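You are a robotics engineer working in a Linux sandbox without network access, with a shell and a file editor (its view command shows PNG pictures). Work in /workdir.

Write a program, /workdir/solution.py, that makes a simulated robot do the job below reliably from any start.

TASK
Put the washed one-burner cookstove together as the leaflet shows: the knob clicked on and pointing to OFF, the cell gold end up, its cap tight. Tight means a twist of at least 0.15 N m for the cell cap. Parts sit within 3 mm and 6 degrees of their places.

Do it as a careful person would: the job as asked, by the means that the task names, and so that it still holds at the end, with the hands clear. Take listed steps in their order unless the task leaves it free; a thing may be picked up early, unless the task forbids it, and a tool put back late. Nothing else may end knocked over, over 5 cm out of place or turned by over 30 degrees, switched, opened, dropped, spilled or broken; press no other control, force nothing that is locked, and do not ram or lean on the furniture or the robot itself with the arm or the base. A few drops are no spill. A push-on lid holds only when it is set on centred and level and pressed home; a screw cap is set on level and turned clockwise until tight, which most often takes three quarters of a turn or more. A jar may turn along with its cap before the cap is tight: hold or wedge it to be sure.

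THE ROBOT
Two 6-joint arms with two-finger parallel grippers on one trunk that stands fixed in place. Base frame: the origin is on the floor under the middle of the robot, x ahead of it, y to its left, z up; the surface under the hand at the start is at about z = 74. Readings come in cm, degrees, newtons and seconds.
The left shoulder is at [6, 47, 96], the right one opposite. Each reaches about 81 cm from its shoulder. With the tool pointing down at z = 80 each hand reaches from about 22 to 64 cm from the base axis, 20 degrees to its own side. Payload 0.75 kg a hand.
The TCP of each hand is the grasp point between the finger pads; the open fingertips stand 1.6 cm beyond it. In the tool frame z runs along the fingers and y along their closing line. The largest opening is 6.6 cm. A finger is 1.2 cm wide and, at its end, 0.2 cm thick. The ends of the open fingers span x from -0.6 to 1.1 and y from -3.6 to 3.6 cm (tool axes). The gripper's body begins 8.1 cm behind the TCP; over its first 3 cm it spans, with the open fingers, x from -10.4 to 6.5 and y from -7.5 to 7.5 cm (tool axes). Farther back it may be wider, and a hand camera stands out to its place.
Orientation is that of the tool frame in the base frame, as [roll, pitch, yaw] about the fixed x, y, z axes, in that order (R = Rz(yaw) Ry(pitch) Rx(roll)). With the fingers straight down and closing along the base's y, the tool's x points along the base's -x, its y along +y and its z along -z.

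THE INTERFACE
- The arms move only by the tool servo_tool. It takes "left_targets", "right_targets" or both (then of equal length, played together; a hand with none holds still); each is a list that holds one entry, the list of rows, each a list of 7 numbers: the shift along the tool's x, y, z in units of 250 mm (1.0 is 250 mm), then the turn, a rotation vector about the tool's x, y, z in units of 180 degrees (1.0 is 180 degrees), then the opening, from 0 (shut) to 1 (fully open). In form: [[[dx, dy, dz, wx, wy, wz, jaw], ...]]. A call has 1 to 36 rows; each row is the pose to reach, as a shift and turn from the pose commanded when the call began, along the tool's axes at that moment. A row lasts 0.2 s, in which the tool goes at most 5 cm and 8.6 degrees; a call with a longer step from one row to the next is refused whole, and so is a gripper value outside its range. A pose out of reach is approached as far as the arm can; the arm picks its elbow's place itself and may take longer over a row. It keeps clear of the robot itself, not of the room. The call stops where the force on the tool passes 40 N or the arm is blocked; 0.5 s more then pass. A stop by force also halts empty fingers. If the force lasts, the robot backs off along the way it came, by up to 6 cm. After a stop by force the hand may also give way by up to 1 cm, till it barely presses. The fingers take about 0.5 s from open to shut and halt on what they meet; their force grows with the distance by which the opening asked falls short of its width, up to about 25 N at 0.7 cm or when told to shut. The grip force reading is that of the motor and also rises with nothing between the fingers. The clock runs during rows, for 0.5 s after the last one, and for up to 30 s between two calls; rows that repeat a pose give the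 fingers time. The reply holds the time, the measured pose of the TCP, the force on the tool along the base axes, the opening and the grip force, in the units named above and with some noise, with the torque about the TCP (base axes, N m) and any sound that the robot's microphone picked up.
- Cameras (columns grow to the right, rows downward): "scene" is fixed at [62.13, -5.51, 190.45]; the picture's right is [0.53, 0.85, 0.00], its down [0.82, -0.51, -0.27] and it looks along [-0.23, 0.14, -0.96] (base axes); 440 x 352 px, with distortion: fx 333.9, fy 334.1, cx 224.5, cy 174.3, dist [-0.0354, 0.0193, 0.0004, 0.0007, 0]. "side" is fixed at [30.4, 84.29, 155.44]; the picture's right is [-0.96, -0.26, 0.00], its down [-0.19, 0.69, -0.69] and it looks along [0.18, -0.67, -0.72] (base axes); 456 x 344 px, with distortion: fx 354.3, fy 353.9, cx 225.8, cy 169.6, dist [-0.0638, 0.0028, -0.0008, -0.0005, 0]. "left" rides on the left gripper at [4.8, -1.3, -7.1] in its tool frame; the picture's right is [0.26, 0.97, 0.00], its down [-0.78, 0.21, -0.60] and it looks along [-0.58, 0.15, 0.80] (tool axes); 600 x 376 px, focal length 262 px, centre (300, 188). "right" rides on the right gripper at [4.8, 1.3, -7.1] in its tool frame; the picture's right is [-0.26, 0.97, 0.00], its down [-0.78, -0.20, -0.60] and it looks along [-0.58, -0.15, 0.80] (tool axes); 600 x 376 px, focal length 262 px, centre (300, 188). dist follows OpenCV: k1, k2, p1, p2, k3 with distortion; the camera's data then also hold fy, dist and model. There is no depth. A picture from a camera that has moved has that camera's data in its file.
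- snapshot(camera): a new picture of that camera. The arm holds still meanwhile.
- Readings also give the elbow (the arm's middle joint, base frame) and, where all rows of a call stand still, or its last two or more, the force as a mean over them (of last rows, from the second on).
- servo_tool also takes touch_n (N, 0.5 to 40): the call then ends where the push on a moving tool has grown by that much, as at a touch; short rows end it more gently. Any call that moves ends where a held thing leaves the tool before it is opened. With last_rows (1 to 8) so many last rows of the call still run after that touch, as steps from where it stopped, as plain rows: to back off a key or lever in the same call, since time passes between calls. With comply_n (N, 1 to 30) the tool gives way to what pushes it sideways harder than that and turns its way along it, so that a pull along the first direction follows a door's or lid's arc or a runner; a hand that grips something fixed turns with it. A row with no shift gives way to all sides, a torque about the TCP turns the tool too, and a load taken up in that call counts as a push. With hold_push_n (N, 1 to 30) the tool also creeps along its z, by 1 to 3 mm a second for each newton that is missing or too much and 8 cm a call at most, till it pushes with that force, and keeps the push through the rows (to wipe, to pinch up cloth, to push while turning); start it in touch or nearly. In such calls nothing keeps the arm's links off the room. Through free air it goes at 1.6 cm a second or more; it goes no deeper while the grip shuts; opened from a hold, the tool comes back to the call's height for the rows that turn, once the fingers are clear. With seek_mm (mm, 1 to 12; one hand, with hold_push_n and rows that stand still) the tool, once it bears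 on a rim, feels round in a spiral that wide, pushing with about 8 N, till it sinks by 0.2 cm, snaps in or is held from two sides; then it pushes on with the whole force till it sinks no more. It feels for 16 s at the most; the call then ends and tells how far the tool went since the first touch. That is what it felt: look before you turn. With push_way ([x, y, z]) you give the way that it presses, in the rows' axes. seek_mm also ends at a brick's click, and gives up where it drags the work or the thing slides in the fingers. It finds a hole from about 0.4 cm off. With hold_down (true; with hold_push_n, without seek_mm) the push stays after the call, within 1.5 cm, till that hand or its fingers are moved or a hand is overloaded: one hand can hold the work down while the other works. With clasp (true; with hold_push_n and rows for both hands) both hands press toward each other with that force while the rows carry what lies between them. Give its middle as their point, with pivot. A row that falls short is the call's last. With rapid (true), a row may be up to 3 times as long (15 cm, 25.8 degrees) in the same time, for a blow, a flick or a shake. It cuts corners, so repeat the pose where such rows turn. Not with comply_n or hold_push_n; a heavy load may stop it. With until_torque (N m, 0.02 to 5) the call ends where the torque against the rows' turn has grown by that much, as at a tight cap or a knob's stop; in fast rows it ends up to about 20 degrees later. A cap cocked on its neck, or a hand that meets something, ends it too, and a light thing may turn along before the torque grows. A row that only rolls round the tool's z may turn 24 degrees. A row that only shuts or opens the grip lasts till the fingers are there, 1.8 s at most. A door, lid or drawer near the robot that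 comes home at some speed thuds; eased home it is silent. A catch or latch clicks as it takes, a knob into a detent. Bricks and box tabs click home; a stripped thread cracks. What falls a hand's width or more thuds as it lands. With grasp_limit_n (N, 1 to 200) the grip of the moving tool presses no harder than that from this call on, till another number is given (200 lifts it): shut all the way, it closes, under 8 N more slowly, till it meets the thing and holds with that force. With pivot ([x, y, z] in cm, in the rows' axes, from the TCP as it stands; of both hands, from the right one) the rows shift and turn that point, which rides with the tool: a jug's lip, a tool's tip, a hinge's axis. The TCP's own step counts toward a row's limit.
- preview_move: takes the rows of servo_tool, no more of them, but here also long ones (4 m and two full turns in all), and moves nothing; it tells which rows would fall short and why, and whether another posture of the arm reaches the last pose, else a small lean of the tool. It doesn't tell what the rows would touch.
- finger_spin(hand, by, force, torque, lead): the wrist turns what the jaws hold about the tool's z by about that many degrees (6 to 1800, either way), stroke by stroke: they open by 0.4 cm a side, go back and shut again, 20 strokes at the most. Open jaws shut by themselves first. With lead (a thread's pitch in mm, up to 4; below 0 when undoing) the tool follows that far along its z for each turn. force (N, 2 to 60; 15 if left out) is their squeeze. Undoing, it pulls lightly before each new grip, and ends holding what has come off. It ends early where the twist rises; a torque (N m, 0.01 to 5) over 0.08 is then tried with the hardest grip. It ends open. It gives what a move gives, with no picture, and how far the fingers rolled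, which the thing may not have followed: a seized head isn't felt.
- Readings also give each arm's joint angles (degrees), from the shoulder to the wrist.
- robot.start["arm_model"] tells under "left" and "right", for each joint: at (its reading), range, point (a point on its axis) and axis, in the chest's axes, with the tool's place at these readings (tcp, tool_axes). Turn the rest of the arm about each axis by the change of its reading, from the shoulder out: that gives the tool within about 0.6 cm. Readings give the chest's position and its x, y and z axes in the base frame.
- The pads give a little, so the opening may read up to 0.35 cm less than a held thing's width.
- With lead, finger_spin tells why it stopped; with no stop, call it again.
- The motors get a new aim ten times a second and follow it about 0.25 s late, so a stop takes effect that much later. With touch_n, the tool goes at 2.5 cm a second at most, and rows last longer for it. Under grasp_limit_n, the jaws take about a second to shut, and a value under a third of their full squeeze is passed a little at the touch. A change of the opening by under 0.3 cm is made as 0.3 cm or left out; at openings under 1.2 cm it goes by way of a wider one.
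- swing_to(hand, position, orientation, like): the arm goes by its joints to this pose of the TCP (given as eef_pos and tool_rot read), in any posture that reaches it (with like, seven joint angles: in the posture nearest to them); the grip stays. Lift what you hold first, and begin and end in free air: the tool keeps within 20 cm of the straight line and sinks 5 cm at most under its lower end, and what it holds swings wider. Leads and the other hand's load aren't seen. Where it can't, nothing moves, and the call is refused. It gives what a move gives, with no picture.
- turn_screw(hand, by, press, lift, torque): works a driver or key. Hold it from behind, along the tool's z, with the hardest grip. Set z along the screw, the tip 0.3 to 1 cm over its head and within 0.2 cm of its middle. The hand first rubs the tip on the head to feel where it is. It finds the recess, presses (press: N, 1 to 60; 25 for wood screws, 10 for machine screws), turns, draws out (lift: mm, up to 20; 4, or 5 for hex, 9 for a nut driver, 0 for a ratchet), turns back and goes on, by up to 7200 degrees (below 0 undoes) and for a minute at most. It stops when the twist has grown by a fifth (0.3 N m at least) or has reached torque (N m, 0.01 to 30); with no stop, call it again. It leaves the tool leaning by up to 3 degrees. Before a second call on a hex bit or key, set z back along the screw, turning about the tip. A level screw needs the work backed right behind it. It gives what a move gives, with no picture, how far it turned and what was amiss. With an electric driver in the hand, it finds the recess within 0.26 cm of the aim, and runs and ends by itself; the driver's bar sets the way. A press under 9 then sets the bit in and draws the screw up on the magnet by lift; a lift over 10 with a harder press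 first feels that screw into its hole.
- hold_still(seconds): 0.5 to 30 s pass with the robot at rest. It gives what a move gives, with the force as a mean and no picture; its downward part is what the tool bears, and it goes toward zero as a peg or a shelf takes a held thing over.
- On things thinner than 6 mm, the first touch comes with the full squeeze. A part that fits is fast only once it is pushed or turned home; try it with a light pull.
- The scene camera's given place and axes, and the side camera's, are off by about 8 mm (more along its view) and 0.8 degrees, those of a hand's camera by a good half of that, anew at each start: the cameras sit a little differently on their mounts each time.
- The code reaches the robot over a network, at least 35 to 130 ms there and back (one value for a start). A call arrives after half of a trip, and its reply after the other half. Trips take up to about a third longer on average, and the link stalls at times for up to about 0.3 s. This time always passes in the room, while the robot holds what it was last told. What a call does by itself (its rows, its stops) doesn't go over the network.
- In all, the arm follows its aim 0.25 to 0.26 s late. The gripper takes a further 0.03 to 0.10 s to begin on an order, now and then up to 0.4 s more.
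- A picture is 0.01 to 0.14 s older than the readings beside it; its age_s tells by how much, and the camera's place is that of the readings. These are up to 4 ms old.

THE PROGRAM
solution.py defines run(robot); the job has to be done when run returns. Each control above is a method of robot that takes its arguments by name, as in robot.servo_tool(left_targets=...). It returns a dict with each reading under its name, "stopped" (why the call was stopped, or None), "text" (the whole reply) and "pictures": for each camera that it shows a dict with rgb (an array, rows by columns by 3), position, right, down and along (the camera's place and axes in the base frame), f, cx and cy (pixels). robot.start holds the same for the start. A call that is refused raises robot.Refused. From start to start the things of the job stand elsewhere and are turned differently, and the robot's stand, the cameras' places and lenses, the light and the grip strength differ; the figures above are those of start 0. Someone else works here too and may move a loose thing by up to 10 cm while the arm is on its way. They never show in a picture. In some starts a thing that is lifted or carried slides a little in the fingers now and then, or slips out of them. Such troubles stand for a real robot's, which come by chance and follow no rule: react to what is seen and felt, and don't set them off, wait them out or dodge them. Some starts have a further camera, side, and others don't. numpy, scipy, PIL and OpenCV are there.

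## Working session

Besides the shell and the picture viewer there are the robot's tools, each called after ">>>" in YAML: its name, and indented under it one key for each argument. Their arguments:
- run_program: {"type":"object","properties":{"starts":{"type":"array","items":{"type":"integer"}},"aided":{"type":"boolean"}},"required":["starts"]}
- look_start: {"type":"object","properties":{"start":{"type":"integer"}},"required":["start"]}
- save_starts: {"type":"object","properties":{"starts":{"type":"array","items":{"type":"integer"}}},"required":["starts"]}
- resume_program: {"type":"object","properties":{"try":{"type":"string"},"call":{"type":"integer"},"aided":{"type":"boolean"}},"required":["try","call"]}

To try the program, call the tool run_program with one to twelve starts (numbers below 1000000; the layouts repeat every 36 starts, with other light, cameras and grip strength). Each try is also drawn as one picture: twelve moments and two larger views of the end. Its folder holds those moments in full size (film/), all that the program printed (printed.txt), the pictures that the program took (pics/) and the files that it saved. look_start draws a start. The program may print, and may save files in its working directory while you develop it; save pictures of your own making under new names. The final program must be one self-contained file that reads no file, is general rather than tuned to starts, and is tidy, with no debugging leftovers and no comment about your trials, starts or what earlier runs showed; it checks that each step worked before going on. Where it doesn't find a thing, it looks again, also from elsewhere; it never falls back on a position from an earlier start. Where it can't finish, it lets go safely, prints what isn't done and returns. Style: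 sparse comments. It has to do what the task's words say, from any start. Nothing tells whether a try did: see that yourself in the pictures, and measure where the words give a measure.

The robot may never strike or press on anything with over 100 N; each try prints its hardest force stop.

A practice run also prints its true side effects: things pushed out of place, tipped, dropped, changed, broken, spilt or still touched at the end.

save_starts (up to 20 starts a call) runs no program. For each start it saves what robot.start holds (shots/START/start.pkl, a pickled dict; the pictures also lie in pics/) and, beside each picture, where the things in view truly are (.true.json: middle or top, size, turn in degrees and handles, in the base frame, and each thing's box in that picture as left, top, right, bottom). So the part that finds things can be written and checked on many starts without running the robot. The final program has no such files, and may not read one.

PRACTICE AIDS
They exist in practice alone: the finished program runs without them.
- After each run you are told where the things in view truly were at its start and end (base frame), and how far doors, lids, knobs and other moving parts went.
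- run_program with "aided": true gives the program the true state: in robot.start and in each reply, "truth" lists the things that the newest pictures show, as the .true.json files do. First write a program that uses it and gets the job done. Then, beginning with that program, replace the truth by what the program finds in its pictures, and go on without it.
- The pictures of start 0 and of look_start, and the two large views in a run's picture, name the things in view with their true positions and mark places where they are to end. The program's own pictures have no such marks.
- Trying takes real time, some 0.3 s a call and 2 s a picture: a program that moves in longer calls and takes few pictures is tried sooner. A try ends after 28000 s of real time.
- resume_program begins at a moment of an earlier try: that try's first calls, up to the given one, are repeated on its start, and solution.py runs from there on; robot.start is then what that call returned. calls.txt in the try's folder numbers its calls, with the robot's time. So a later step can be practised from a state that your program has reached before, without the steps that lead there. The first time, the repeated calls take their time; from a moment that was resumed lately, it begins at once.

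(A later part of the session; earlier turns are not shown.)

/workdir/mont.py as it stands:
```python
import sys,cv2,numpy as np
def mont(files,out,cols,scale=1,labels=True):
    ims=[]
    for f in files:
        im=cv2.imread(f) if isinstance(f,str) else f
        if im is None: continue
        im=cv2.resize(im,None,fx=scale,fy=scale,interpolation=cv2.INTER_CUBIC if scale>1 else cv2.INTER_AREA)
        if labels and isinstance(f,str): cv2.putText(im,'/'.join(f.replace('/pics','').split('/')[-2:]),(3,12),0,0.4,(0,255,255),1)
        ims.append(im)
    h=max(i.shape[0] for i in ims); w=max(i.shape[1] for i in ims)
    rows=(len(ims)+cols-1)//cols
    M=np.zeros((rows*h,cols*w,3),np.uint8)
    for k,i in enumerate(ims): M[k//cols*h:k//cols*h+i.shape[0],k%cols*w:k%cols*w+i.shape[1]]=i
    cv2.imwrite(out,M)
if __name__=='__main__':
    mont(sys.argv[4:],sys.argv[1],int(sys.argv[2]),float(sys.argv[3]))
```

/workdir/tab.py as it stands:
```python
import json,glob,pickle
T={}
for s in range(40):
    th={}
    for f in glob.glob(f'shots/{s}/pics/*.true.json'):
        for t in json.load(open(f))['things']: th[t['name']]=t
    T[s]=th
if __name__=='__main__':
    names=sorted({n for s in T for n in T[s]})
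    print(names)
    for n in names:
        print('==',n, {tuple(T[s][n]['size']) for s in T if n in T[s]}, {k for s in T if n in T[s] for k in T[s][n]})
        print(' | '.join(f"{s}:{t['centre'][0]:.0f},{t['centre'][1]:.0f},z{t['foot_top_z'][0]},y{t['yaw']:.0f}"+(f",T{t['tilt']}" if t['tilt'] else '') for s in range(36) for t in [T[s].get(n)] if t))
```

```bash
cd /workdir && cat src/c_vision.py src/d_arm.py
```

```text
# ---------------------------------------------------------------- fitting outlines to pictures

def tones(rgb):
    """Log brightness, redness and yellowness."""
    r, g, b = np.moveaxis(rgb, -1, 0)
    total = r + g + b + 30
    return np.stack([np.log(total / 3), (r - g) / total, ((r + g) / 2 - b) / total], -1)


def camera_pose(picture):
    u, _, vt = np.linalg.svd(np.stack([picture[k] for k in ('right', 'down', 'along')], 1))
    return pose(picture['position'], u @ vt)


class View:
    """A picture without distortion, with its camera's pose and the fingers that ride with that camera."""

    def __init__(self, picture):
        rgb = np.ascontiguousarray(picture['rgb'], np.uint8)
        self.f, self.centre = picture['f'], np.array([picture['cx'], picture['cy']]) - .5
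        if picture.get('dist') is not None:
            lens, plain = (np.array([[self.f, 0, self.centre[0]], [0, fy, self.centre[1]], [0, 0, 1]])
                           for fy in (picture['fy'], self.f))
            rgb = cv2.undistort(rgb, lens, np.array(picture['dist'], float), None, plain)
        self.rgb = cv2.GaussianBlur(rgb.astype(np.float32), (0, 0), .6)
        self.size = np.array(rgb.shape[1::-1])
        self.T = camera_pose(picture)
        self.riders = []

    def project(self, points):
        p = carry(inv(self.T), points)
        return self.centre + self.f * p[..., :2] / np.maximum(p[..., 2:], 1e-3)

    def rays(self, pixels):
        return unit(np.c_[(pixels - self.centre) / self.f, np.ones(len(pixels))]) @ self.T[:3, :3].T

    def shows(self, pixels, margin=3):
        return ((pixels > margin) & (pixels < self.size - 1 - margin)).all(-1)

    def colours(self, pixels):
        grid = np.clip(pixels, -9, 9999).astype(np.float32)
        return cv2.remap(self.rgb, grid[..., 0], grid[..., 1], cv2.INTER_CUBIC, borderMode=cv2.BORDER_REPLICATE).clip(0)

    def fingers(self):
        return [Body(b.name, b.solids, self.T @ b.T) for b in self.riders]


class Outline:
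    """The edges of a body that a view should show, as points with the materials on either side."""

    def __init__(self, view, body, scene, creases=False):
        self.view, self.body = view, body
        eye = view.T[:3, 3]
        local_eye = carry(inv(body.T), eye)
        found = [e for s in body.solids if s.marked for e in s.edges(local_eye, 2.5 / view.f)]
        self.points, self.tangents = (np.vstack(column) for column in zip(*found))
        self.keep(view.shows(self.pixels()[0]))
        pixels, normals = self.pixels()
        bodies = [body] + [b for b in scene if b is not body] + view.fingers()
        depth, material, owner = (a.reshape(4, -1) for a in cast(
            bodies, eye, view.rays(np.vstack([pixels + s * normals for s in (-.15, .15, -1.8, 1.8)]))))
        behind = depth[:2] - np.linalg.norm(carry(body.T, self.points) - eye, axis=1)
        slack = .1 + depth[:2].min(0) / view.f * 2
        seen = (behind > -slack).all(0) & ((behind < 3 * slack) & (owner[:2] == 0)).any(0)
        seen &= (material[:2] == material[2:]).all(0)
        contrast = TONE[material[1]] - TONE[material[0]]
        direction = contrast / (SPREAD[material[0]] ** 2 + SPREAD[material[1]] ** 2)
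        clarity = (direction * contrast).sum(1)
        self.crease = (material[0] == material[1]) & creases & (owner < len(bodies) - len(view.riders)).all(0)
        self.direction = direction / (clarity[:, None] + 1e-9)
        self.keep(seen & ((clarity > 1.2) | self.crease), 'direction', 'crease')

    def keep(self, chosen, *more):
        for name in ('points', 'tangents', *more):
            setattr(self, name, getattr(self, name)[chosen])

    def pixels(self):
        a, b = (self.view.project(carry(self.body.T, self.points + s * self.tangents)) for s in (0, .01))
        return a, unit(b - a)[:, ::-1] * (1, -1)

    def search(self, reach):
        """Notes the likeliest few edges of the picture across each point."""
        pixels, self.normals = self.pixels()
        if not len(pixels):
            self.found = self.strength = np.zeros((0, 3))
            return
        steps = np.arange(-np.ceil(reach) - 2, np.ceil(reach) + 2.1, .5)
        rgb = self.view.colours(pixels[:, None] + steps[:, None] * self.normals[:, None])
        slope = np.linalg.norm(rgb[:, 2:] - rgb[:, :-2], axis=2)
        before, here, after = slope[:, 2:-4], slope[:, 3:-3], slope[:, 4:-2]
        tone = (tones(rgb) * self.direction[:, None]).sum(2)
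        likeness = np.where(self.crease[:, None], .5, np.clip(1.8 * (tone[:, 8:] - tone[:, :-8]) - .2, 0, 1))
        strength = likeness * here ** 2 / (here ** 2 + 40) * ((here >= before) & (here > after))
        where = steps[4:-4] + .25 * np.clip((after - before) / (2 * here - before - after + 1e-6), -1, 1)
        best = np.argsort(-strength * (1 + here / 200), axis=1)[:, :3]
        self.strength = np.take_along_axis(strength, best, 1)
        self.found = np.take_along_axis(where, best, 1) + (pixels * self.normals).sum(1)[:, None]

    def misses(self, scale):
        """How far each point lies from its edge (pixels), and how much that edge is trusted."""
        miss = self.found - (self.view.project(carry(self.body.T, self.points)) * self.normals).sum(1)[:, None]
        trust = self.strength / (1 + (miss / scale) ** 2) ** 2
        rows, best = np.arange(len(miss)), trust.argmax(1)
        return miss[rows, best], trust[rows, best]

    def slopes(self, about):
        """How the points' pixels move across their edges as the body shifts, and turns about a point."""
        world = carry(self.body.T, self.points)
        p = carry(inv(self.view.T), world)
        g = np.c_[self.normals, -(self.normals * p[:, :2]).sum(1) / p[:, 2]] * self.view.f / p[:, 2:]
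        g = g @ self.view.T[:3, :3].T
        return np.c_[g, np.radians(np.cross(world - about, g))]

    def agreement(self):
        """For each point, how well it lies on an edge of the right kind."""
        self.search(2)
        return self.misses(2.)[1][~self.crease]


class Free:
    """A view's or body's pose that a fit may change, with what is known of it beforehand."""

    def __init__(self, thing, doubt):
        self.thing, self.prior, self.doubt, self.knowledge = thing, thing.T, doubt, np.linalg.inv(doubt)


def give(shift, twist, axes=np.eye(3), lever=np.zeros(3)):
    """The covariance of a pose that may be off by so much along and about axes that lie a lever's length away."""
    spread = np.block([[axes, np.radians(np.cross(axes.T, lever)).T], [np.zeros((3, 3)), axes]])
    return spread @ np.diag(np.r_[np.ones(3) * shift, np.ones(3) * twist] ** 2) @ spread.T


def fit(pairs, frees, scene, reaches):
    """Moves the free poses till the outlines of the (view, body) pairs lie on the pictures' edges."""
    for reach in reaches:
        outlines = [Outline(v, b, scene, reach <= 3 and isinstance(b, Part)) for v, b in pairs]
        for outline in outlines:
            outline.search(reach)
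        for scale in np.geomspace(reach, max(reach / 3, .9), 5):
            H, pull = np.zeros((6 * len(frees),) * 2), np.zeros(6 * len(frees))
            for k, free in enumerate(frees):
                part = slice(6 * k, 6 * k + 6)
                H[part, part], pull[part] = free.knowledge, -free.knowledge @ offset(free.thing.T, free.prior)
            for outline in outlines:
                if len(outline.points):
                    miss, trust = outline.misses(scale)
                    signs = [(f.thing is outline.body) - (f.thing is outline.view) for f in frees]
                    J = np.hstack([s * outline.slopes(f.thing.T[:3, 3]) if s else np.zeros((len(miss), 6))
                                   for s, f in zip(signs, frees)])
                    weighted = J.T * trust / scale ** 2
                    H, pull = H + weighted @ J, pull + weighted @ miss
            spread = np.linalg.inv(H)
            for k, (free, step) in enumerate(zip(frees, (spread @ pull).reshape(-1, 6))):
                free.thing.T = nudged(free.thing.T, step)
                free.doubt = spread[6 * k:6 * k + 6, 6 * k:6 * k + 6]
    return outlines


def agreement(outlines):
    marks = np.concatenate([outline.agreement() for outline in outlines])
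    return marks.sum() / (len(marks) + 5)


def best_fit(starts, doubt, thing, pairs, scene, reaches):
    """Fits one pose from several starts and keeps the best; gives its agreement and what the fit knows of it."""
    trials, prior = [], thing.T
    for start in starts:
        thing.T = prior
        free = Free(thing, doubt)
        thing.T = start
        trials.append((agreement(fit(pairs, [free], scene, reaches)), thing.T, free))
    quality, thing.T, free = max(trials, key=lambda trial: trial[0])
    return quality, free


# ---------------------------------------------------------------- the arms

UPPER_ARM, ELBOW_SET, FOREARM, HAND = 30.585, 11.225, 30., 19.97
LOWEST = np.array([-120, -95, 24, -130, 13, -168])
HIGHEST = np.array([120, 67, 168, 130, 121, 168])
WANDER = np.array([.15, .2, .25, .35, .35, .4])
DOWN = np.diag([-1., 1, -1])


class Setback(Exception):
    """A step went wrong in a way that a fresh look and another try may mend."""


class Arm:
    """One arm. A posture is its six joint angles as read; a pose is that of the TCP where it truly is."""

    def __init__(self, robot, name):
        self.robot, self.name = robot, name
        self.side = 1 if name == 'left' else -1
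        self.shoulder = np.add(robot.start['chest position'], robot.start['arm_model'][name]['point'][1]).round(1)
        # What the readings are off by: a shift, a turn of the tool, lasting joint offsets and passing ones.
        self.error = np.zeros(18)
        self.doubt = np.diag(np.r_[1.5, 1.5, .6, 2.5, 2.5, 2.5, 1, 1, 1.5, 2, 2, 2, WANDER] ** 2)
        # How far each joint's order has to run ahead of it against friction, going down and going up.
        self.drag = np.array([[-.15, -1.8, -.35, -.2, -.4, -.35], [.15, .45, .4, .2, .2, .2]])
        self.jaw, self.load, self.grip, self.q = OPENING, None, None, None
        self.out_of_step = True
        self.note(robot.start)
        self.ordered, self.mount = self.read, self.find_mount()

    def note(self, reply):
        self.reply = reply
        self.read = pose(self.reading('eef_pos'), Rotation.from_euler('xyz', self.reading('tool_rot'), True).as_matrix())
        self.width = self.reading('gripper_width')
        before, self.q = self.q, self.joints(self.read)
        if before is not None:
            kept = np.exp(-.1 - np.abs(self.q - before).max() / 40)
            fade = np.r_[np.ones(12), np.full(6, kept)]
            self.error *= fade
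            self.doubt = self.doubt * np.outer(fade, fade) + np.diag(np.r_[np.zeros(12), WANDER ** 2 * (1 - kept ** 2)])
        self.carry_load()

    def carry_load(self):
        if self.load:
            self.load.T = self.pose() @ self.grip

    def reading(self, what):
        return np.array(self.reply[f'{self.name}_{what}'], float)

    def forward(self, q):
        base = turn(Z, q[0])
        forearm = base @ turn(Y, q[1] + q[2])
        R = forearm @ turn(Z, q[3]) @ turn(Y, q[4]) @ turn(Z, q[5])
        upper = base @ turn(Y, q[1] + ELBOW_SET)
        return pose(self.shoulder + UPPER_ARM * upper[:, 2] + FOREARM * forearm[:, 2] + HAND * R[:, 2], R)

    def joints(self, T):
        wrist = T[:3, 3] - HAND * T[:3, 2] - self.shoulder
        span, slope, waist = np.linalg.norm(wrist), heading((wrist[2], np.hypot(*wrist[:2]))), heading(wrist)
        up, down = (np.degrees(np.arccos(np.clip((a * a + span * span - b * b) / (2 * a * span), -1, 1)))
                    for a, b in ((UPPER_ARM, FOREARM), (FOREARM, UPPER_ARM)))
        W = (turn(Z, waist) @ turn(Y, slope + down)).T @ T[:3, :3]
        return np.array([waist, slope - up - ELBOW_SET, up + down + ELBOW_SET, heading(W[:, 2]),
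                         heading((W[2, 2], np.hypot(*W[:2, 2]))), heading((-W[2, 0], W[2, 1]))])

    def pose(self, q=None, error=None):
        q, error = self.q if q is None else q, self.error if error is None else error
        return pose(error[:3]) @ self.forward(q + error[6:12] + error[12:]) @ pose(R=turn(error[3:6], 1))

    def posture(self, T):
        error = self.error
        return self.joints(pose(-error[:3]) @ T @ pose(R=turn(error[3:6], -1))) - error[6:12] - error[12:]

    def camera_slopes(self):
        here = self.pose() @ self.mount
        return np.stack([offset(self.pose(error=self.error + .01 * e) @ self.mount, here) / .01 for e in np.eye(18)], 1)

    def camera_doubt(self):
        J = self.camera_slopes()
        return J @ self.doubt @ J.T + give(.02, .06)

    def learn(self, camera):
        """Takes in where a fit has found this arm's camera to be."""
        gain = self.doubt @ self.camera_slopes().T @ camera.knowledge
        self.doubt = self.doubt - gain @ (self.camera_doubt() - camera.doubt) @ gain.T
        for _ in range(2):
            self.error = self.error + gain @ offset(camera.thing.T, self.pose() @ self.mount)
        self.carry_load()

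    def fingers(self, T):
        return [Body('finger', FINGERS[side], T @ pose(Y * side * self.width / 2)) for side in FINGERS]

    def find_mount(self):
        """How the camera sits on the hand, from where it sees the fingers."""
        view, fingers = View(self.robot.start['pictures'][self.name]), self.fingers(pose())
        view.T = pose((4.8, -1.27 * self.side, -7.1), (inv(self.read) @ view.T)[:3, :3])
        best_fit([pose(shift) @ view.T for shift in (0 * Z, .8 * Z, -.8 * Z, .5 * X, -.5 * X)], give((.35, .3, .5), .3),
                 view, [(view, f) for f in fingers], fingers, (28, 20, 12, 6, 3, 2, 2))
        return view.T

    def view(self, picture=None):
        view = View(picture or self.robot.snapshot(camera=self.name)['pictures'][self.name])
        view.T, view.riders = self.pose() @ self.mount, self.fingers(inv(self.mount))
        return view

    def reaches(self, T, spare=0):
        q = self.posture(T)
        return (q > LOWEST + spare).all() and (q < HIGHEST - spare).all()

    def send(self, orders, **options):
        for first in range(0, len(orders), 36):
            steps = [inv(self.ordered) @ T for T in orders[first:first + 36]]
            rows = [[*(T[:3, 3] / 25).tolist(), *(turn_vector(T[:3, :3]) / 180).tolist(), float(self.jaw / OPENING)]
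                    for T in steps]
            self.note(self.robot.servo_tool(**{f'{self.name}_targets': [rows]}, **options))
            self.ordered = orders[first + len(rows) - 1]
            if self.reply['stopped']:
                self.ordered, self.out_of_step = self.read, True
                raise Setback(self.reply['stopped'])

    def follow(self, postures, **options):
        lead, last, orders = self.joints(self.ordered) - self.q, self.q, []
        for q in postures:
            moving = np.abs(q - last) > .03
            wanted = np.where(moving, self.drag[(q > last).astype(int), range(6)], lead)
            lead = lead + np.clip(wanted - lead, -1.2, 1.2)
            last = np.where(moving, q, last)
            orders.append(self.forward(q + lead))
        self.send(orders, **options)

    def sweep(self, *postures, pace=1.):
        """Goes by the joints through these postures, easing in and out."""
        knots = np.array([self.q, *postures])
        fine = np.vstack([np.linspace(a, b, 8, endpoint=False) for a, b in zip(knots, knots[1:])] + [knots[-1]])
        poses = [self.forward(q) for q in fine]
        steps = np.array([offset(b, a) for a, b in zip(poses, poses[1:])])
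        rows = np.r_[0, np.cumsum(np.max([np.linalg.norm(steps[:, :3], axis=1) / 3.6, np.linalg.norm(steps[:, 3:], axis=1) / 6.5,
                                          np.abs(np.diff(fine, axis=0)).max(1) / 10], axis=0))] / pace
        speed = np.convolve(np.ones(int(rows[-1]) + 1), np.ones(3))
        at = np.cumsum(speed) / speed.sum() * rows[-1]
        self.follow(np.stack([np.interp(at, rows, column) for column in fine.T], 1))

    def glide(self, T, step=.5):
        """Goes straight, at about step cm a row, and ends slowly."""
        start, first = self.pose(), self.q
        way = offset(T, start)
        rows = int(max(np.linalg.norm(way[:3]), np.linalg.norm(way[3:]) / 4) / step) + 1
        speed = np.convolve(np.ones(rows), (2, 2, 1))
        self.follow([self.posture(nudged(start, way * s)) for s in np.cumsum(speed) / speed.sum()])
        lead = self.joints(self.ordered) - self.q
        for joint in np.flatnonzero(np.abs(self.q - first) > .6):
            way = int(self.q[joint] > first[joint])
            self.drag[way, joint] += np.clip(lead[joint] - self.drag[way, joint], -.5, .5) / 3

    def shove(self, shift, step=.2):
        """Shifts the ordered pose, whether or not the hand can follow."""
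        rows = int(np.linalg.norm(shift) / step) + 2
        self.send([pose(shift * (k + 1) / rows) @ self.ordered for k in range(rows)])

    def trim(self, point, goal, within):
        """Brings a point that rides with the tool to its goal; the last bit is left to the wrist, which sticks least."""
        for _ in range(7):
            here = carry(self.pose(), point)
            miss = goal - here
            if miss[2] > .2:
                self.glide(pose(miss) @ self.pose())
            elif miss[2] < -.12 or np.hypot(*miss[:2]) > .3:
                self.shove(.9 * miss)
            elif np.hypot(*miss[:2]) > within:
                wrist = np.eye(6)[3:5]
                slopes = np.stack([carry(self.pose(self.q + w), point) - here for w in wrist], 1)[:2]
                change = np.linalg.solve(slopes.T @ slopes + .005 * np.eye(2), slopes.T @ miss[:2]) @ wrist
                self.send([self.forward(self.joints(self.ordered) + s * change) for s in (.3, .6, .9)])
            else:
                return

    def set_jaw(self, width, **options):
        self.jaw = min(width, OPENING)
        self.send([self.ordered] * 3, **options)

    def fall_in_step(self):
        """After a stop the ordered pose is only roughly known; a swing on the spot sets it anew."""
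        if self.out_of_step:
            try:
                T = self.read
                self.note(self.robot.swing_to(hand=self.name, position=self.reading('eef_pos').tolist(),
                                              orientation=self.reading('tool_rot').tolist(),
                                              like=self.reading('joint angles').tolist()))
                self.ordered, self.out_of_step = T, bool(self.reply['stopped'])
            except self.robot.Refused:
                pass
```

```bash
cd /workdir && cat src/e_scene.py src/f_plan.py src/g_job.py
```

```text
# ---------------------------------------------------------------- finding things

CELL = .5
GRID = np.stack(np.meshgrid(np.arange(10, 90, CELL), np.arange(-70, 78, CELL), indexing='ij'), -1)
KERNEL = np.stack(np.meshgrid(*[np.arange(-50, 50.1, CELL)] * 2, indexing='ij'), -1)


class Survey:
    """A view's likeness to each material, and how far it sees before something known is in the way."""

    def __init__(self, view, bodies):
        self.view = view
        pixels = np.stack(np.meshgrid(*(np.arange(0, n, 2.) for n in view.size)), -1)
        depth, material, owner = (a.reshape(pixels.shape[:2]) for a in cast(
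            view.fingers() + bodies, view.T[:3, 3], view.rays(pixels.reshape(-1, 2))))
        blind = (owner >= 0) & (owner < len(view.riders)) | (material == OTHER) & bool(bodies)
        self.depth = np.where(cv2.dilate(blind.astype(np.uint8), np.ones((3, 3))), 0, depth)
        tone, plain = tones(view.rgb), np.isin(material, (WOOD, BENCH, STEEL))
        if plain.sum() > 500:
            tone -= np.median(tone[::2, ::2][plain] - TONE[material[plain]], axis=0)
        else:
            tone -= np.median(tone[tone[..., 0] > np.percentile(tone[..., 0], 35)], axis=0) - TONE[OTHER]
        odds = {m: (1 + (((tone - TONE[m]) / SPREAD[m]) ** 2).sum(-1) / 10) ** -8 / SPREAD[m].prod()
                for m in (DARK, STEEL, WOOD, STAIN, BENCH, BRASS, RED, BLUE)}
        total = sum(odds.values())
        self.likeness = {m: (chance / total).astype(np.float32) for m, chance in odds.items()}

    def sample(self, points, material):
        pixels, away = self.view.project(points), np.linalg.norm(points - self.view.T[:3, 3], axis=-1)
        column, row = np.moveaxis(np.clip(pixels + .5, 0, self.view.size - 1).astype(int), -1, 0)
        weight = self.view.shows(pixels) * (self.depth[row // 2, column // 2] > away - .3) * 30 / np.maximum(away, 20)
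        return self.likeness[material][row, column] * weight, weight


def shares(surveys, material, heights, *masks):
    """For each mask laid on each place of the grid, the share of it that looks like the material."""
    points = np.dstack([GRID, np.broadcast_to(heights, GRID.shape[:2])])
    like, seen = np.sum([s.sample(points, material) for s in surveys], axis=0)
    return [cv2.filter2D(like, -1, mask / mask.sum(), borderType=cv2.BORDER_CONSTANT)
            / (cv2.filter2D(seen, -1, mask / mask.sum(), borderType=cv2.BORDER_CONSTANT) + .08) for mask in masks]


def peaks(score, count, least):
    score = score.copy()
    for _ in range(count):
        at = np.unravel_index(score.argmax(), score.shape)
        if score[at] < least:
            return
        yield at
        score[np.linalg.norm(GRID - GRID[at], axis=-1) < 3] = 0


class Scene:
    """Where everything is thought to be."""

    def __init__(self):
        self.board, self.stove = Body('board', BOARD), Body('stove', STOVE)
        self.bench, self.leaflet = Body('bench', WORKBENCH), Body('leaflet', LEAFLET)
        self.stand = Body('stand', ROBOT_STAND, pose())
        self.parts = parts_in_order()

    def bodies(self, *without):
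        return [b for b in (self.board, self.stove, self.bench, self.leaflet, self.stand, *self.parts)
                if b.T is not None and b not in without]

    def set_board(self, T):
        self.board.T = self.bench.T = self.leaflet.T = T
        self.stove.T = T @ STOVE_ON_BOARD

    def find_board(self, views):
        surveys, top, best = [Survey(view, []) for view in views], BENCH_Z + BOARD_THICKNESS, (0, None)
        for yaw in range(-20, 21, 4):
            x, y = np.moveaxis(KERNEL @ turn(Z, yaw)[:2, :2], -1, 0)
            outside = np.maximum(abs(x) - 16.5, abs(y) - 41)
            stove = np.maximum(abs(x - 1) - 14, abs(y) - 12.5)
            inner, outer = shares(surveys, WOOD, top, (abs(outside + 3) < 3) & (stove > 4), abs(outside - 2) < 2)
            steel, beside = shares(surveys, STEEL, top + STOVE_HEIGHT, stove < 0, abs(stove - 1.5) < 1.5)
            score = inner - outer + (steel - beside) / 2
            for at in peaks(score, 1, max(best[0], .5)):
                best = score[at], pose((*GRID[at], top), turn(Z, yaw))
        if best[0]:
            self.set_board(best[1])
            for reaches in ((5,), (3, 2)):
                fit([(view, self.board) for view in views if not view.riders],
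                    [Free(self.board, give((1, 1, .001), (.001, .001, 3)))], self.bodies(), reaches)
                self.set_board(self.board.T)
        return best[0] > 0

    def take_bearings(self, arm, view):
        """The first fit of a hand's camera, which may be far off what its arm reads."""
        starts = [nudged(arm.pose(), np.r_[0, 0, 0, 4 * axis]) @ arm.mount for axis in (0 * Z, X, Y, Z, -X, -Y, -Z)]
        quality, camera = best_fit(starts, arm.camera_doubt(), view, [(view, self.board), (view, self.stove)],
                                   self.bodies(), (24, 16, 8, 4, 2))
        if quality > .45:
            arm.learn(camera)
        return quality > .45

    def seat(self, part):
        return self.stove.T @ part.seat

    def ground(self, places):
        """The height of the stove, board or bench at these places."""
        points = np.concatenate([places, 0 * places[..., :1]], -1)
        x, y, _ = np.moveaxis(carry(inv(self.board.T), points), -1, 0)
        u, v, _ = np.moveaxis(carry(inv(self.stove.T), points), -1, 0)
        return (BENCH_Z + BOARD_THICKNESS * ((abs(x) < 16.5) & (abs(y) < 41))
                + STOVE_HEIGHT * ((abs(u + 4) < 14) & (abs(v) < 12.5)))

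    def place_camera(self, arm, view):
        """Fits the view to the stove, the parts on it and the board. The stove may have slid a little."""
        fitted = [(part, inv(self.stove.T) @ part.T) for part in self.parts if part.fitted]
        pairs = [(view, body) for body in (self.board, self.stove, *(part for part, _ in fitted))]
        camera = Free(view, arm.camera_doubt())
        fit(pairs, [camera], self.bodies(), (12, 7))
        frees = [camera, Free(self.stove, give((.05, .05, .001), (.001, .001, .15)))]
        frees += [Free(part, give(.04, (.4, .4, 2))) for part, _ in fitted]
        outlines = fit(pairs, frees, self.bodies(), (5, 3, 2))
        for part, on_stove in fitted:
            part.T = self.stove.T @ on_stove
        arm.learn(camera)
        return outlines

    def refit(self, part, views, doubt, reaches=(12, 7, 4, 3, 2)):
        """Fits a part to the views; tells how well it agrees with them."""
        return agreement(fit([(view, part) for view in views], [Free(part, doubt)], self.bodies(), reaches))

    def settle(self, part, views):
        """Fits a loose part, which stands square if it seems to stand nearly so."""
        quality = self.refit(part, views, give(.4, (3, 3, 8), lever=part.T[:3, 3] - part.middle()))
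        if angle(part.T[:3, 2], Z) < 4:
            part.T = turned_about(part.T, part.middle(), turn_onto(part.T[:3, 2], Z))
            quality = self.refit(part, views, give(.2, (.01, .01, 4)), (3, 2))
        return quality

    def spots(self, part, surveys):
        """The places that have the colour and about the size of a part."""
        r = np.linalg.norm(KERNEL, axis=-1)
        inner, outer, height = part.patch
        like, around = shares(surveys, part.material, self.ground(GRID) + height,
                              (r >= inner) & (r <= outer), abs(r - part.radius - 1.9) < .7)
        return [GRID[at] for at in peaks(like - around, 6, .2)]

    def laid(self, part, place, R):
        low = (part.corners @ R.T)[:, 2].min()
        return pose((*place - R[:2, 2] * part.height / 2, self.ground(place) - low), R)

    def guess(self, part, place, surveys, tilts):
        """The best pose of a part near a place, and how well it agrees with the pictures."""
        point = np.r_[place, self.ground(place) + part.patch[2]] + part.patch[1] * np.array([X, Y, -X, -Y])
        surveys = sorted(surveys, key=lambda s: -s.sample(point, part.material)[1].sum())[:3]
        views, trials = [s.view for s in surveys], []
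        for tilt in tilts:
            for way, spin in itertools.product(range(0, 360, 360 if tilt % 180 == 0 else 90 if tilt < 30 else 45),
                                               np.linspace(0, part.period, 6 if part.period else 1, endpoint=False)):
                part.T = self.laid(part, place, turn(turn(Z, way) @ X, tilt) @ turn(Z, spin))
                trials.append((self.refit(part, views[:2], self.vague(part), (8, 4)), part.T))
        finals = []
        for _, part.T in sorted(trials, key=lambda trial: -trial[0])[:3]:
            finals.append((self.refit(part, views, self.vague(part), (5, 3, 2, 2)), part.T))
        part.T = None
        return max(finals, key=lambda trial: trial[0])

    def vague(self, part):
        return give(1, np.array([50, 50, 120]) / part.radius, lever=part.T[:3, 3] - part.middle())

    def find_parts(self, views, wanted):
        """Looks for the wanted parts in the views, first standing or leaning, then lying in any way."""
        for tilts, enough in (((0,), .7), ((0, 25), .66), ((0, 25, 55, 90, 125, 160, 180), .5)):
            missing = [part for part in wanted if part.T is None]
            if not missing:
                break
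            surveys = [Survey(view, self.bodies()) for view in views]
            guesses = [(*self.guess(part, place, surveys, tilts), part)
                       for part in missing for place in self.spots(part, surveys)]
            self.guesses = getattr(self, 'guesses', []) + [guesses]
            for quality, T, part in sorted(guesses, key=lambda guess: -guess[0]):
                middle = carry(T, Z * part.height / 2)
                taken = any(p.T is not None and p.material == part.material and np.linalg.norm(p.middle() - middle) < 2.5
                            for p in missing)
                if part.T is None and quality > enough and not taken:
                    part.T = T


# ---------------------------------------------------------------- planning

def box_points(*spans, gap=1.4):
    axes = [np.linspace(a, b, int(np.ceil((b - a) / gap)) + 1) for a, b in spans]
    return np.array([p for p in itertools.product(*axes) if any(v in span for v, span in zip(p, spans))])


def hand_points(side, jaw):
    """Points on the hand, and the room that each of them needs."""
    blade = np.array([np.linspace(a, b, 12) for a, b in zip(*np.split(FINGERS[1][0].corners, 2))]).reshape(-1, 3)
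    one = np.vstack([blade, FINGER_ROOT]) + Y * jaw / 2
    points = np.vstack([one, one * (1, -1, 1), HAND_BODY, HAND_CAMERA * (1, -side, 1)])
    return points, np.interp(-points[:, 2], (-1.6, 6), (.05, .75))


FINGER_ROOT = box_points((-2.6, 3), (.6, 3), (-6.4, -5))
HAND_CAMERA = box_points((4.2, 6.4), (.4, 2.4), (-8.8, -6.8))
HAND_BODY = np.vstack([box_points((-2.6, 2.6), (-7.5, 7.5), (-10.6, -7.9)),
                       box_points((-10.4, -5), (-2.4, 2.4), (-14, -10.1)),
                       box_points((-4.5, 3), (-3, 3), (-22, -12), gap=2.6)])
STANDOFF = 3.5
HOVER = 1.3
REGRIP_COST = 8.


def leaning(way, tilt):
    return turn(Z, way) @ turn(Y, -tilt) @ DOWN


def backed(T, distance):
    return T @ pose(-distance * Z)


def jaw_for(part):
    return min(part.width + 1.5, OPENING)


def holds(part):
    """The ways to take a part: how awkward each is, and the tool's pose in the part's frame."""
    def pinch(tilt, x=0):
        R = leaning(0, tilt)
        tip = (x + .35 * R[0, 2], 0, part.tips + .5 * abs(R[0, 2]))
        return pose(tip - R @ TIP, R)

    if part.name == 'drip dish':
        turns = [leaning(0, 33) @ turn(Z, spin) for spin in (90, -90)]
        return [(0, pose((-6.52, 0, part.tips) - R @ TIP, R)) for R in turns]
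    tilts = (0, 6, 12, 18, 24, 30, 35, 40, 45, -10, -20, -30, -40, -50, -60)
    ways = [((tilt / 22) ** 2, pinch(tilt, -4.5 * (part.name == 'pan support'))) for tilt in tilts]
    if part.name == 'knob':
        ways += [(cost, pose(R=turn(Z, 180)) @ hold) for cost, hold in ways]
    return ways


class Planner:
    """Chooses hands, grips and ways that are in reach and clear of the scene."""

    def __init__(self, scene, arms):
        self.scene, self.arms = scene, arms

    def room(self, arm, T, jaw, without=None, loaded=False):
        points, needs = hand_points(arm.side, jaw)
        if loaded:
            points = np.vstack([points, carry(arm.grip, arm.load.corners)])
            needs = np.r_[needs, np.zeros(len(points) - len(needs))]
        points = carry(T, points)
        return min((body.distance(points) - needs).min() for body in self.scene.bodies(without))

    def strain(self, arm, T):
        q = arm.posture(T)
        spare = np.minimum(q - LOWEST, HIGHEST - q)
        if spare.min() < 0:
            return np.inf
        return (np.clip(1 - spare / 16, 0, 1) ** 2).sum() * 3 + (q[3] / 60) ** 2 + (q[5] / 130) ** 2

    def best_turn(self, arm, part, T, hold, lift):
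        """Of the poses that hold a part at T in this way, the easiest: its cost and the tool's pose."""
        options = []
        for spin in range(0, 360, part.period or 15):
            tool = T @ pose(R=turn(Z, spin)) @ hold
            if tool[2, 2] < -.3 and arm.reaches(tool):
                options.append((max(self.strain(arm, t) for t in (tool, raised(tool, lift), backed(tool, STANDOFF))), tool))
        best = np.inf, None
        for strain, tool in sorted(options, key=lambda option: option[0]):
            if strain >= best[0]:
                break
            room = self.room(arm, tool, jaw_for(part), part)
            if room > 0:
                wide = min(self.room(arm, backed(tool, d), jaw_for(part) + .6, part) for d in (.7, STANDOFF))
                cost = strain + 5 * max(0, .5 - wide)
                if wide > -.25 and cost < best[0]:
                    best = cost, tool
        return best

    def rests(self, part):
        """Where a part can be put down to be taken anew, by either hand."""
        if part.name == 'drip dish':
            return []
        if part.name == 'pan support':
            return [self.scene.seat(part) @ pose(R=turn(Z, yaw)) for yaw in (30, 45, 60)]
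        yaws = (OFF, OFF - 40, OFF + 40) if part.period else (0,)
        poses = [self.scene.stove.T @ pose((x, -.5, 0), turn(Z, yaw)) for x in (-14.5, -12.5) for yaw in yaws]
        others = self.scene.bodies(part, self.scene.stove)
        return [T for T in poses if all(b.distance(carry(T, part.corners)).min() > .6 for b in others)]

    def move(self, part):
        """The next move of a part: the arm, the tool's pose to take it, and its rest, or None for its seat."""
        ways = [(arm, cost, hold) for arm in self.arms for cost, hold in holds(part)]

        def costs(T, lift, among):
            return [self.best_turn(arm, part, T, hold, lift) if wanted else (np.inf, None)
                    for (arm, _, hold), wanted in zip(ways, among)]

        awkward = np.array([cost for _, cost, _ in ways])
        taking = costs(part.T, part.depth + HOVER, np.ones(len(ways)))
        take = np.array([cost for cost, _ in taking]) + awkward
        put = np.array([cost for cost, _ in costs(self.scene.seat(part), part.depth + HOVER, np.ones(len(ways)))])
        options = [((take + put).min(), (take + put).argmin(), None)]
        if options[0][0] > REGRIP_COST:
            for rest in self.rests(part):
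                there = np.array([cost for cost, _ in costs(rest, 2, np.isfinite(take) | np.isfinite(put))])
                options.append(((take + there).min() + (there + awkward + put).min() + REGRIP_COST,
                                (take + there).argmin(), rest))
        cost, k, rest = min(options, key=lambda option: option[0])
        self.cost = cost
        if np.isinf(cost):
            raise Setback('no grip in reach takes it to its seat')
        return ways[k][0], taking[k][1], rest

    def lifted(self, arm, T, height):
        """The posture with the TCP at least that high, drawn in as far as its reach asks."""
        T = raised(T, max(0, height - T[2, 3]))
        wrist = backed(T, HAND)[:3, 3] - arm.shoulder - arm.error[:3]
        excess = max(0, np.hypot(*wrist[:2]) - np.sqrt(59.3 ** 2 - wrist[2] ** 2))
        return np.clip(arm.posture(pose(-excess * unit(wrist * (1, 1, 0))) @ T), LOWEST, HIGHEST)

    def way(self, arm, goal):
        """Postures that lead to the goal over whatever stands between."""
        start, end, options = arm.pose(), arm.posture(goal), []
        low = min(start[2, 3], goal[2, 3])
        for height in (None, *np.arange(low + 2, max(low + 8, 104), 2.5)):
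            knots = [self.lifted(arm, T, height) for T in (start, goal) if height] + [end]
            poses = [arm.pose(q) for a, b in zip([arm.q] + knots, knots)
                     for q in np.linspace(a, b, int(np.abs((b - a) * (1, 1, 1, .4, .4, .3)).max() / 1.5) + 2)]
            rooms = np.array([self.room(arm, T, max(arm.jaw, arm.width), arm.load, bool(arm.load)) for T in poses])
            gone = np.r_[0, np.cumsum([np.linalg.norm(b[:2, 3] - a[:2, 3]) for a, b in zip(poses, poses[1:])])]
            needed = np.minimum(1.6, np.minimum(rooms[0] + .25 * gone, rooms[-1] + .25 * (gone[-1] - gone)) - .3)
            options.append(((rooms - needed).min(), knots))
            if options[-1][0] > 0:
                break
        return max(options, key=lambda option: option[0])[1]

    def viewpoint(self, arm, point, distance, way):
        """A pose from which the camera sees a point between the fingers, looking about that way."""
        options = []
        for swerve, tilt in itertools.product(range(-60, 61, 20), (-20, -10, 0, 10, 20, 30)):
            R = leaning(way + swerve, tilt)
            T = pose(point - R @ (TIP + unit(TIP - arm.mount[:3, 3]) * distance), R)
            options.append((self.strain(arm, T) + (swerve / 25) ** 2 + (tilt / 15 + .4) ** 2, T))
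        for cost, T in sorted(options, key=lambda option: option[0]):
            if np.isfinite(cost) and self.room(arm, T, OPENING) > 1.2:
                return T


# ---------------------------------------------------------------- the job

# Places on the left half of the board to look at, and the way to look.
ROUND = (((-8, 4), -40), ((-12, 22), 0), ((4, 24), -70), ((2, 42), -10), ((-14, 40), -80))


class Job:
    def __init__(self, robot):
        self.robot, self.scene = robot, Scene()
        self.arms = [Arm(robot, 'left'), Arm(robot, 'right')]
        self.planner = Planner(self.scene, self.arms)

    def park(self, arm):
        home = pose((33, 44 * arm.side, 103), leaning(-6 * arm.side, 0))
        if np.linalg.norm(offset(home, arm.pose())[:3]) > 6:
            arm.sweep(*self.planner.way(arm, home))

    def travel(self, arm, T):
        for other in self.arms:
            if other is not arm:
                self.park(other)
        arm.sweep(*self.planner.way(arm, T), pace=.7 if arm.load else 1)
        arm.fall_in_step()

    def look(self, arm):
        view = arm.view()
        self.scene.place_camera(arm, view)
        return view

    def look_at(self, arm, point, distance, way):
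        T = self.planner.viewpoint(arm, point, distance, way)
        if T is None:
            return []
        arm.jaw = OPENING
        self.travel(arm, T)
        arm.set_jaw(OPENING)
        return [self.look(arm)]

    def find_stove(self):
        scene = self.scene
        if not scene.find_board([View(self.robot.start['pictures']['scene'])]):
            raise Setback('the stove is not in sight')
        for arm in self.arms:
            scene.take_bearings(arm, arm.view(self.robot.start['pictures'][arm.name]))

    def look_round(self):
        views = []
        for arm in self.arms:
            for (x, y), way in ROUND:
                views += self.look_at(arm, carry(self.scene.board.T, (x, y * arm.side, 1)), 19, way * arm.side)
        return views
```

```bash
cd /workdir && cat dev_survey.py dv.py h5.py; ls runs
```

```text
import pickle
def run(robot):
    job=Job(robot); job.find_stove(); log=[]
    v0=Arm.view
    def view(self,picture=None):
        picture=self.robot.snapshot(camera=self.name)['pictures'][self.name]
        log.append((self.name,{k:v for k,v in self.reply.items() if k.startswith(('left','right'))},picture))
        return v0(self,picture)
    Arm.view=view
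    try: job.look_round()
    finally: pickle.dump((dict(robot.start),log),open('log.pkl','wb'))
import glob,pickle,time,sys
for f in sorted(glob.glob('src/*.py')): exec(compile(open(f).read(),f,'exec'))
from mont import mont
np.set_printoptions(suppress=True,precision=2,linewidth=200)
NAMES={'drip dish':'drip dish','mixing tube':'mixing tube','brass burner ring':'brass ring','burner top':'burner top','pan support':'pan support','knob collar':'collar','igniter cell':'cell','burner knob':'knob','cell cap':'cap','one-burner stove body':'stove','burner parts board':'board','burner leaflet':'leaflet'}
def draw(view,outs,k=2,box=None,gamma=0.7):
    im=cv2.resize((255*(view.rgb[:,:,::-1].clip(0,255)/255)**gamma).astype(np.uint8),None,fx=k,fy=k,interpolation=cv2.INTER_CUBIC)
    for o in outs:
        if o.view is not view or not len(o.points): continue
        o.search(2); m,t=o.misses(1.5)
        for p,tt,c in zip(o.pixels()[0],t,o.crease):
            cv2.circle(im,tuple(np.round(((p+.5)*k-.5)*16).astype(int).clip(-99999,99999).tolist()),10,((255,200,0) if c else (0,255,0)) if tt>(.15 if c else .3) else (0,0,255),-1,cv2.LINE_AA,4)
    if box: im=im[max(0,int(box[1]*k)):int(box[3]*k),max(0,int(box[0]*k)):int(box[2]*k)]
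    return np.ascontiguousarray(im)
from dv import *
from tab import T as TR
import re
def replay(d,verbose=False):
    start,log=pickle.load(open(d+'/log.pkl','rb'))[:2]
    class R: pass
    R.start=start; job=Job(R); job.find_stove(); sc=job.scene; views=[]; ims=[]
    s=int(d.split('start')[-1])%36; tr={NAMES[k]:v for k,v in TR[s].items()}; W=pose((*tr['board']['centre'][:2],75.2))@inv(sc.board.T)
    for name,r,pic in [l[:3] for l in log[:10]]:
        a=job.arms[name=='right']; a.note(r); v=a.view(pic); T0=a.pose(); outs=sc.place_camera(a,v); views.append(v)
        if verbose: print(name,a.q.round(),round(agreement(outs),2),offset(a.pose(),T0),offset(W@a.pose(),a.read)); ims.append(draw(v,outs,1))
    if verbose:
        for a in job.arms: print(a.error)
        mont(ims,'v/a.png',3)
    return job,views,tr,W
if __name__=='__main__':
  for d in sys.argv[2:]:
    job,views,tr,W=replay(d,sys.argv[1]=='v'); sc=job.scene
    t=time.time(); sc.find_parts(views,sc.parts); print(d,round(time.time()-t))
    for p in sc.parts:
        g=[sorted([round(q,2) for q,T,pp in gs if pp is p],reverse=True)[:3] for gs in sc.guesses]
        print('  ',p.name,None if p.T is None else (carry(W,p.middle())-tr[p.name]['centre'],round(angle(p.T[:3,2],Z)),tr[p.name]['tilt'],round(wrap(heading((W@p.T)[:3,0])-tr[p.name]['yaw'],p.period)) if p.period else ''),[list(map(float,x)) for x in g if x])
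002_start1
004_start0
005_start0
006_start0
007_start0
008_start0
009_start0
010_start0
011_start0
012_start3
013_start7
014_start14
014_start5
```

View /workdir/start0/pics/000_scene.png

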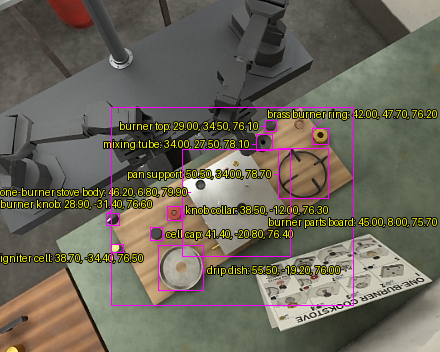

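```bash
cd /workdir && cat tab.py mont.py; python3 -c "
from tab import T
for k,v in T[0].items(): print(k,v)
"; ls v; cat runs/014_start5/printed.txt | tail -30
```

```text
import json,glob,pickle
T={}
for s in range(40):
    th={}
    for f in glob.glob(f'shots/{s}/pics/*.true.json'):
        for t in json.load(open(f))['things']: th[t['name']]=t
    T[s]=th
if __name__=='__main__':
    names=sorted({n for s in T for n in T[s]})
    print(names)
    for n in names:
        print('==',n, {tuple(T[s][n]['size']) for s in T if n in T[s]}, {k for s in T if n in T[s] for k in T[s][n]})
        print(' | '.join(f"{s}:{t['centre'][0]:.0f},{t['centre'][1]:.0f},z{t['foot_top_z'][0]},y{t['yaw']:.0f}"+(f",T{t['tilt']}" if t['tilt'] else '') for s in range(36) for t in [T[s].get(n)] if t))
import sys,cv2,numpy as np
def mont(files,out,cols,scale=1,labels=True):
    ims=[]
    for f in files:
        im=cv2.imread(f) if isinstance(f,str) else f
        if im is None: continue
        im=cv2.resize(im,None,fx=scale,fy=scale,interpolation=cv2.INTER_CUBIC if scale>1 else cv2.INTER_AREA)
        if labels and isinstance(f,str): cv2.putText(im,'/'.join(f.replace('/pics','').split('/')[-2:]),(3,12),0,0.4,(0,255,255),1)
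        ims.append(im)
    h=max(i.shape[0] for i in ims); w=max(i.shape[1] for i in ims)
    rows=(len(ims)+cols-1)//cols
    M=np.zeros((rows*h,cols*w,3),np.uint8)
    for k,i in enumerate(ims): M[k//cols*h:k//cols*h+i.shape[0],k%cols*w:k%cols*w+i.shape[1]]=i
    cv2.imwrite(out,M)
if __name__=='__main__':
    mont(sys.argv[4:],sys.argv[1],int(sys.argv[2]),float(sys.argv[3]))
drip dish {'name': 'drip dish', 'centre': [55.5, -19.2, 76.0], 'size': [14.5, 14.5, 1.7], 'yaw': 172.0, 'tilt': 0, 'foot_top_z': [75.2, 76.9], 'box': [0, 101, 73, 143]}
mixing tube {'name': 'mixing tube', 'centre': [34.0, 27.5, 78.1], 'size': [5.8, 5.8, 5.8], 'yaw': -90.0, 'tilt': 0, 'foot_top_z': [75.2, 81.0], 'box': [385, 74, 440, 128]}
brass burner ring {'name': 'brass burner ring', 'centre': [42.0, 47.7, 76.2], 'size': [5.8, 5.8, 2.0], 'yaw': 82.0, 'tilt': 0, 'foot_top_z': [75.2, 77.1], 'box': [469, 159, 512, 193]}
burner top {'name': 'burner top', 'centre': [29.0, 34.5, 76.1], 'size': [4.0, 4.0, 1.9], 'yaw': 128.0, 'tilt': 0, 'foot_top_z': [75.2, 77.1], 'box': [453, 48, 493, 85]}
pan support {'name': 'pan support', 'centre': [50.5, 34.0, 78.7], 'size': [17.7, 17.7, 7.0], 'yaw': -90.0, 'tilt': 0, 'foot_top_z': [75.2, 82.2], 'box': [333, 150, 440, 262]}
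knob collar {'name': 'knob collar', 'centre': [38.5, -12.0, 76.3], 'size': [4.8, 4.8, 0.9], 'yaw': -90.0, 'tilt': 0, 'foot_top_z': [75.9, 76.8], 'box': [32, 7, 87, 58]}
igniter cell {'name': 'igniter cell', 'centre': [38.7, -34.4, 76.5], 'size': [2.6, 2.6, 5.0], 'yaw': 164.0, 'tilt': 0, 'foot_top_z': [74.0, 79.0]}
burner knob {'name': 'burner knob', 'centre': [28.9, -31.4, 76.6], 'size': [3.8, 3.8, 2.8], 'yaw': -80.0, 'tilt': 0, 'foot_top_z': [75.2, 78.0]}
cell cap {'name': 'cell cap', 'centre': [41.4, -20.8, 76.4], 'size': [4.1, 4.1, 2.4], 'yaw': 68.0, 'tilt': 0, 'foot_top_z': [75.2, 77.5], 'box': [0, 31, 8, 56]}
one-burner stove body {'name': 'one-burner stove body', 'centre': [46.2, 6.8, 79.9], 'size': [27.5, 28.0, 9.4], 'yaw': -90.0, 'tilt': 0, 'foot_top_z': [75.2, 84.6], 'box': [94, 0, 365, 251]}
burner parts board {'name': 'burner parts board', 'centre': [45.0, 8.0, 75.7], 'size': [82.0, 33.0, 3.4], 'yaw': -90.0, 'tilt': 0, 'foot_top_z': [74.0, 77.4], 'box': [0, 0, 560, 246]}
a.png
b.png
c.png
```

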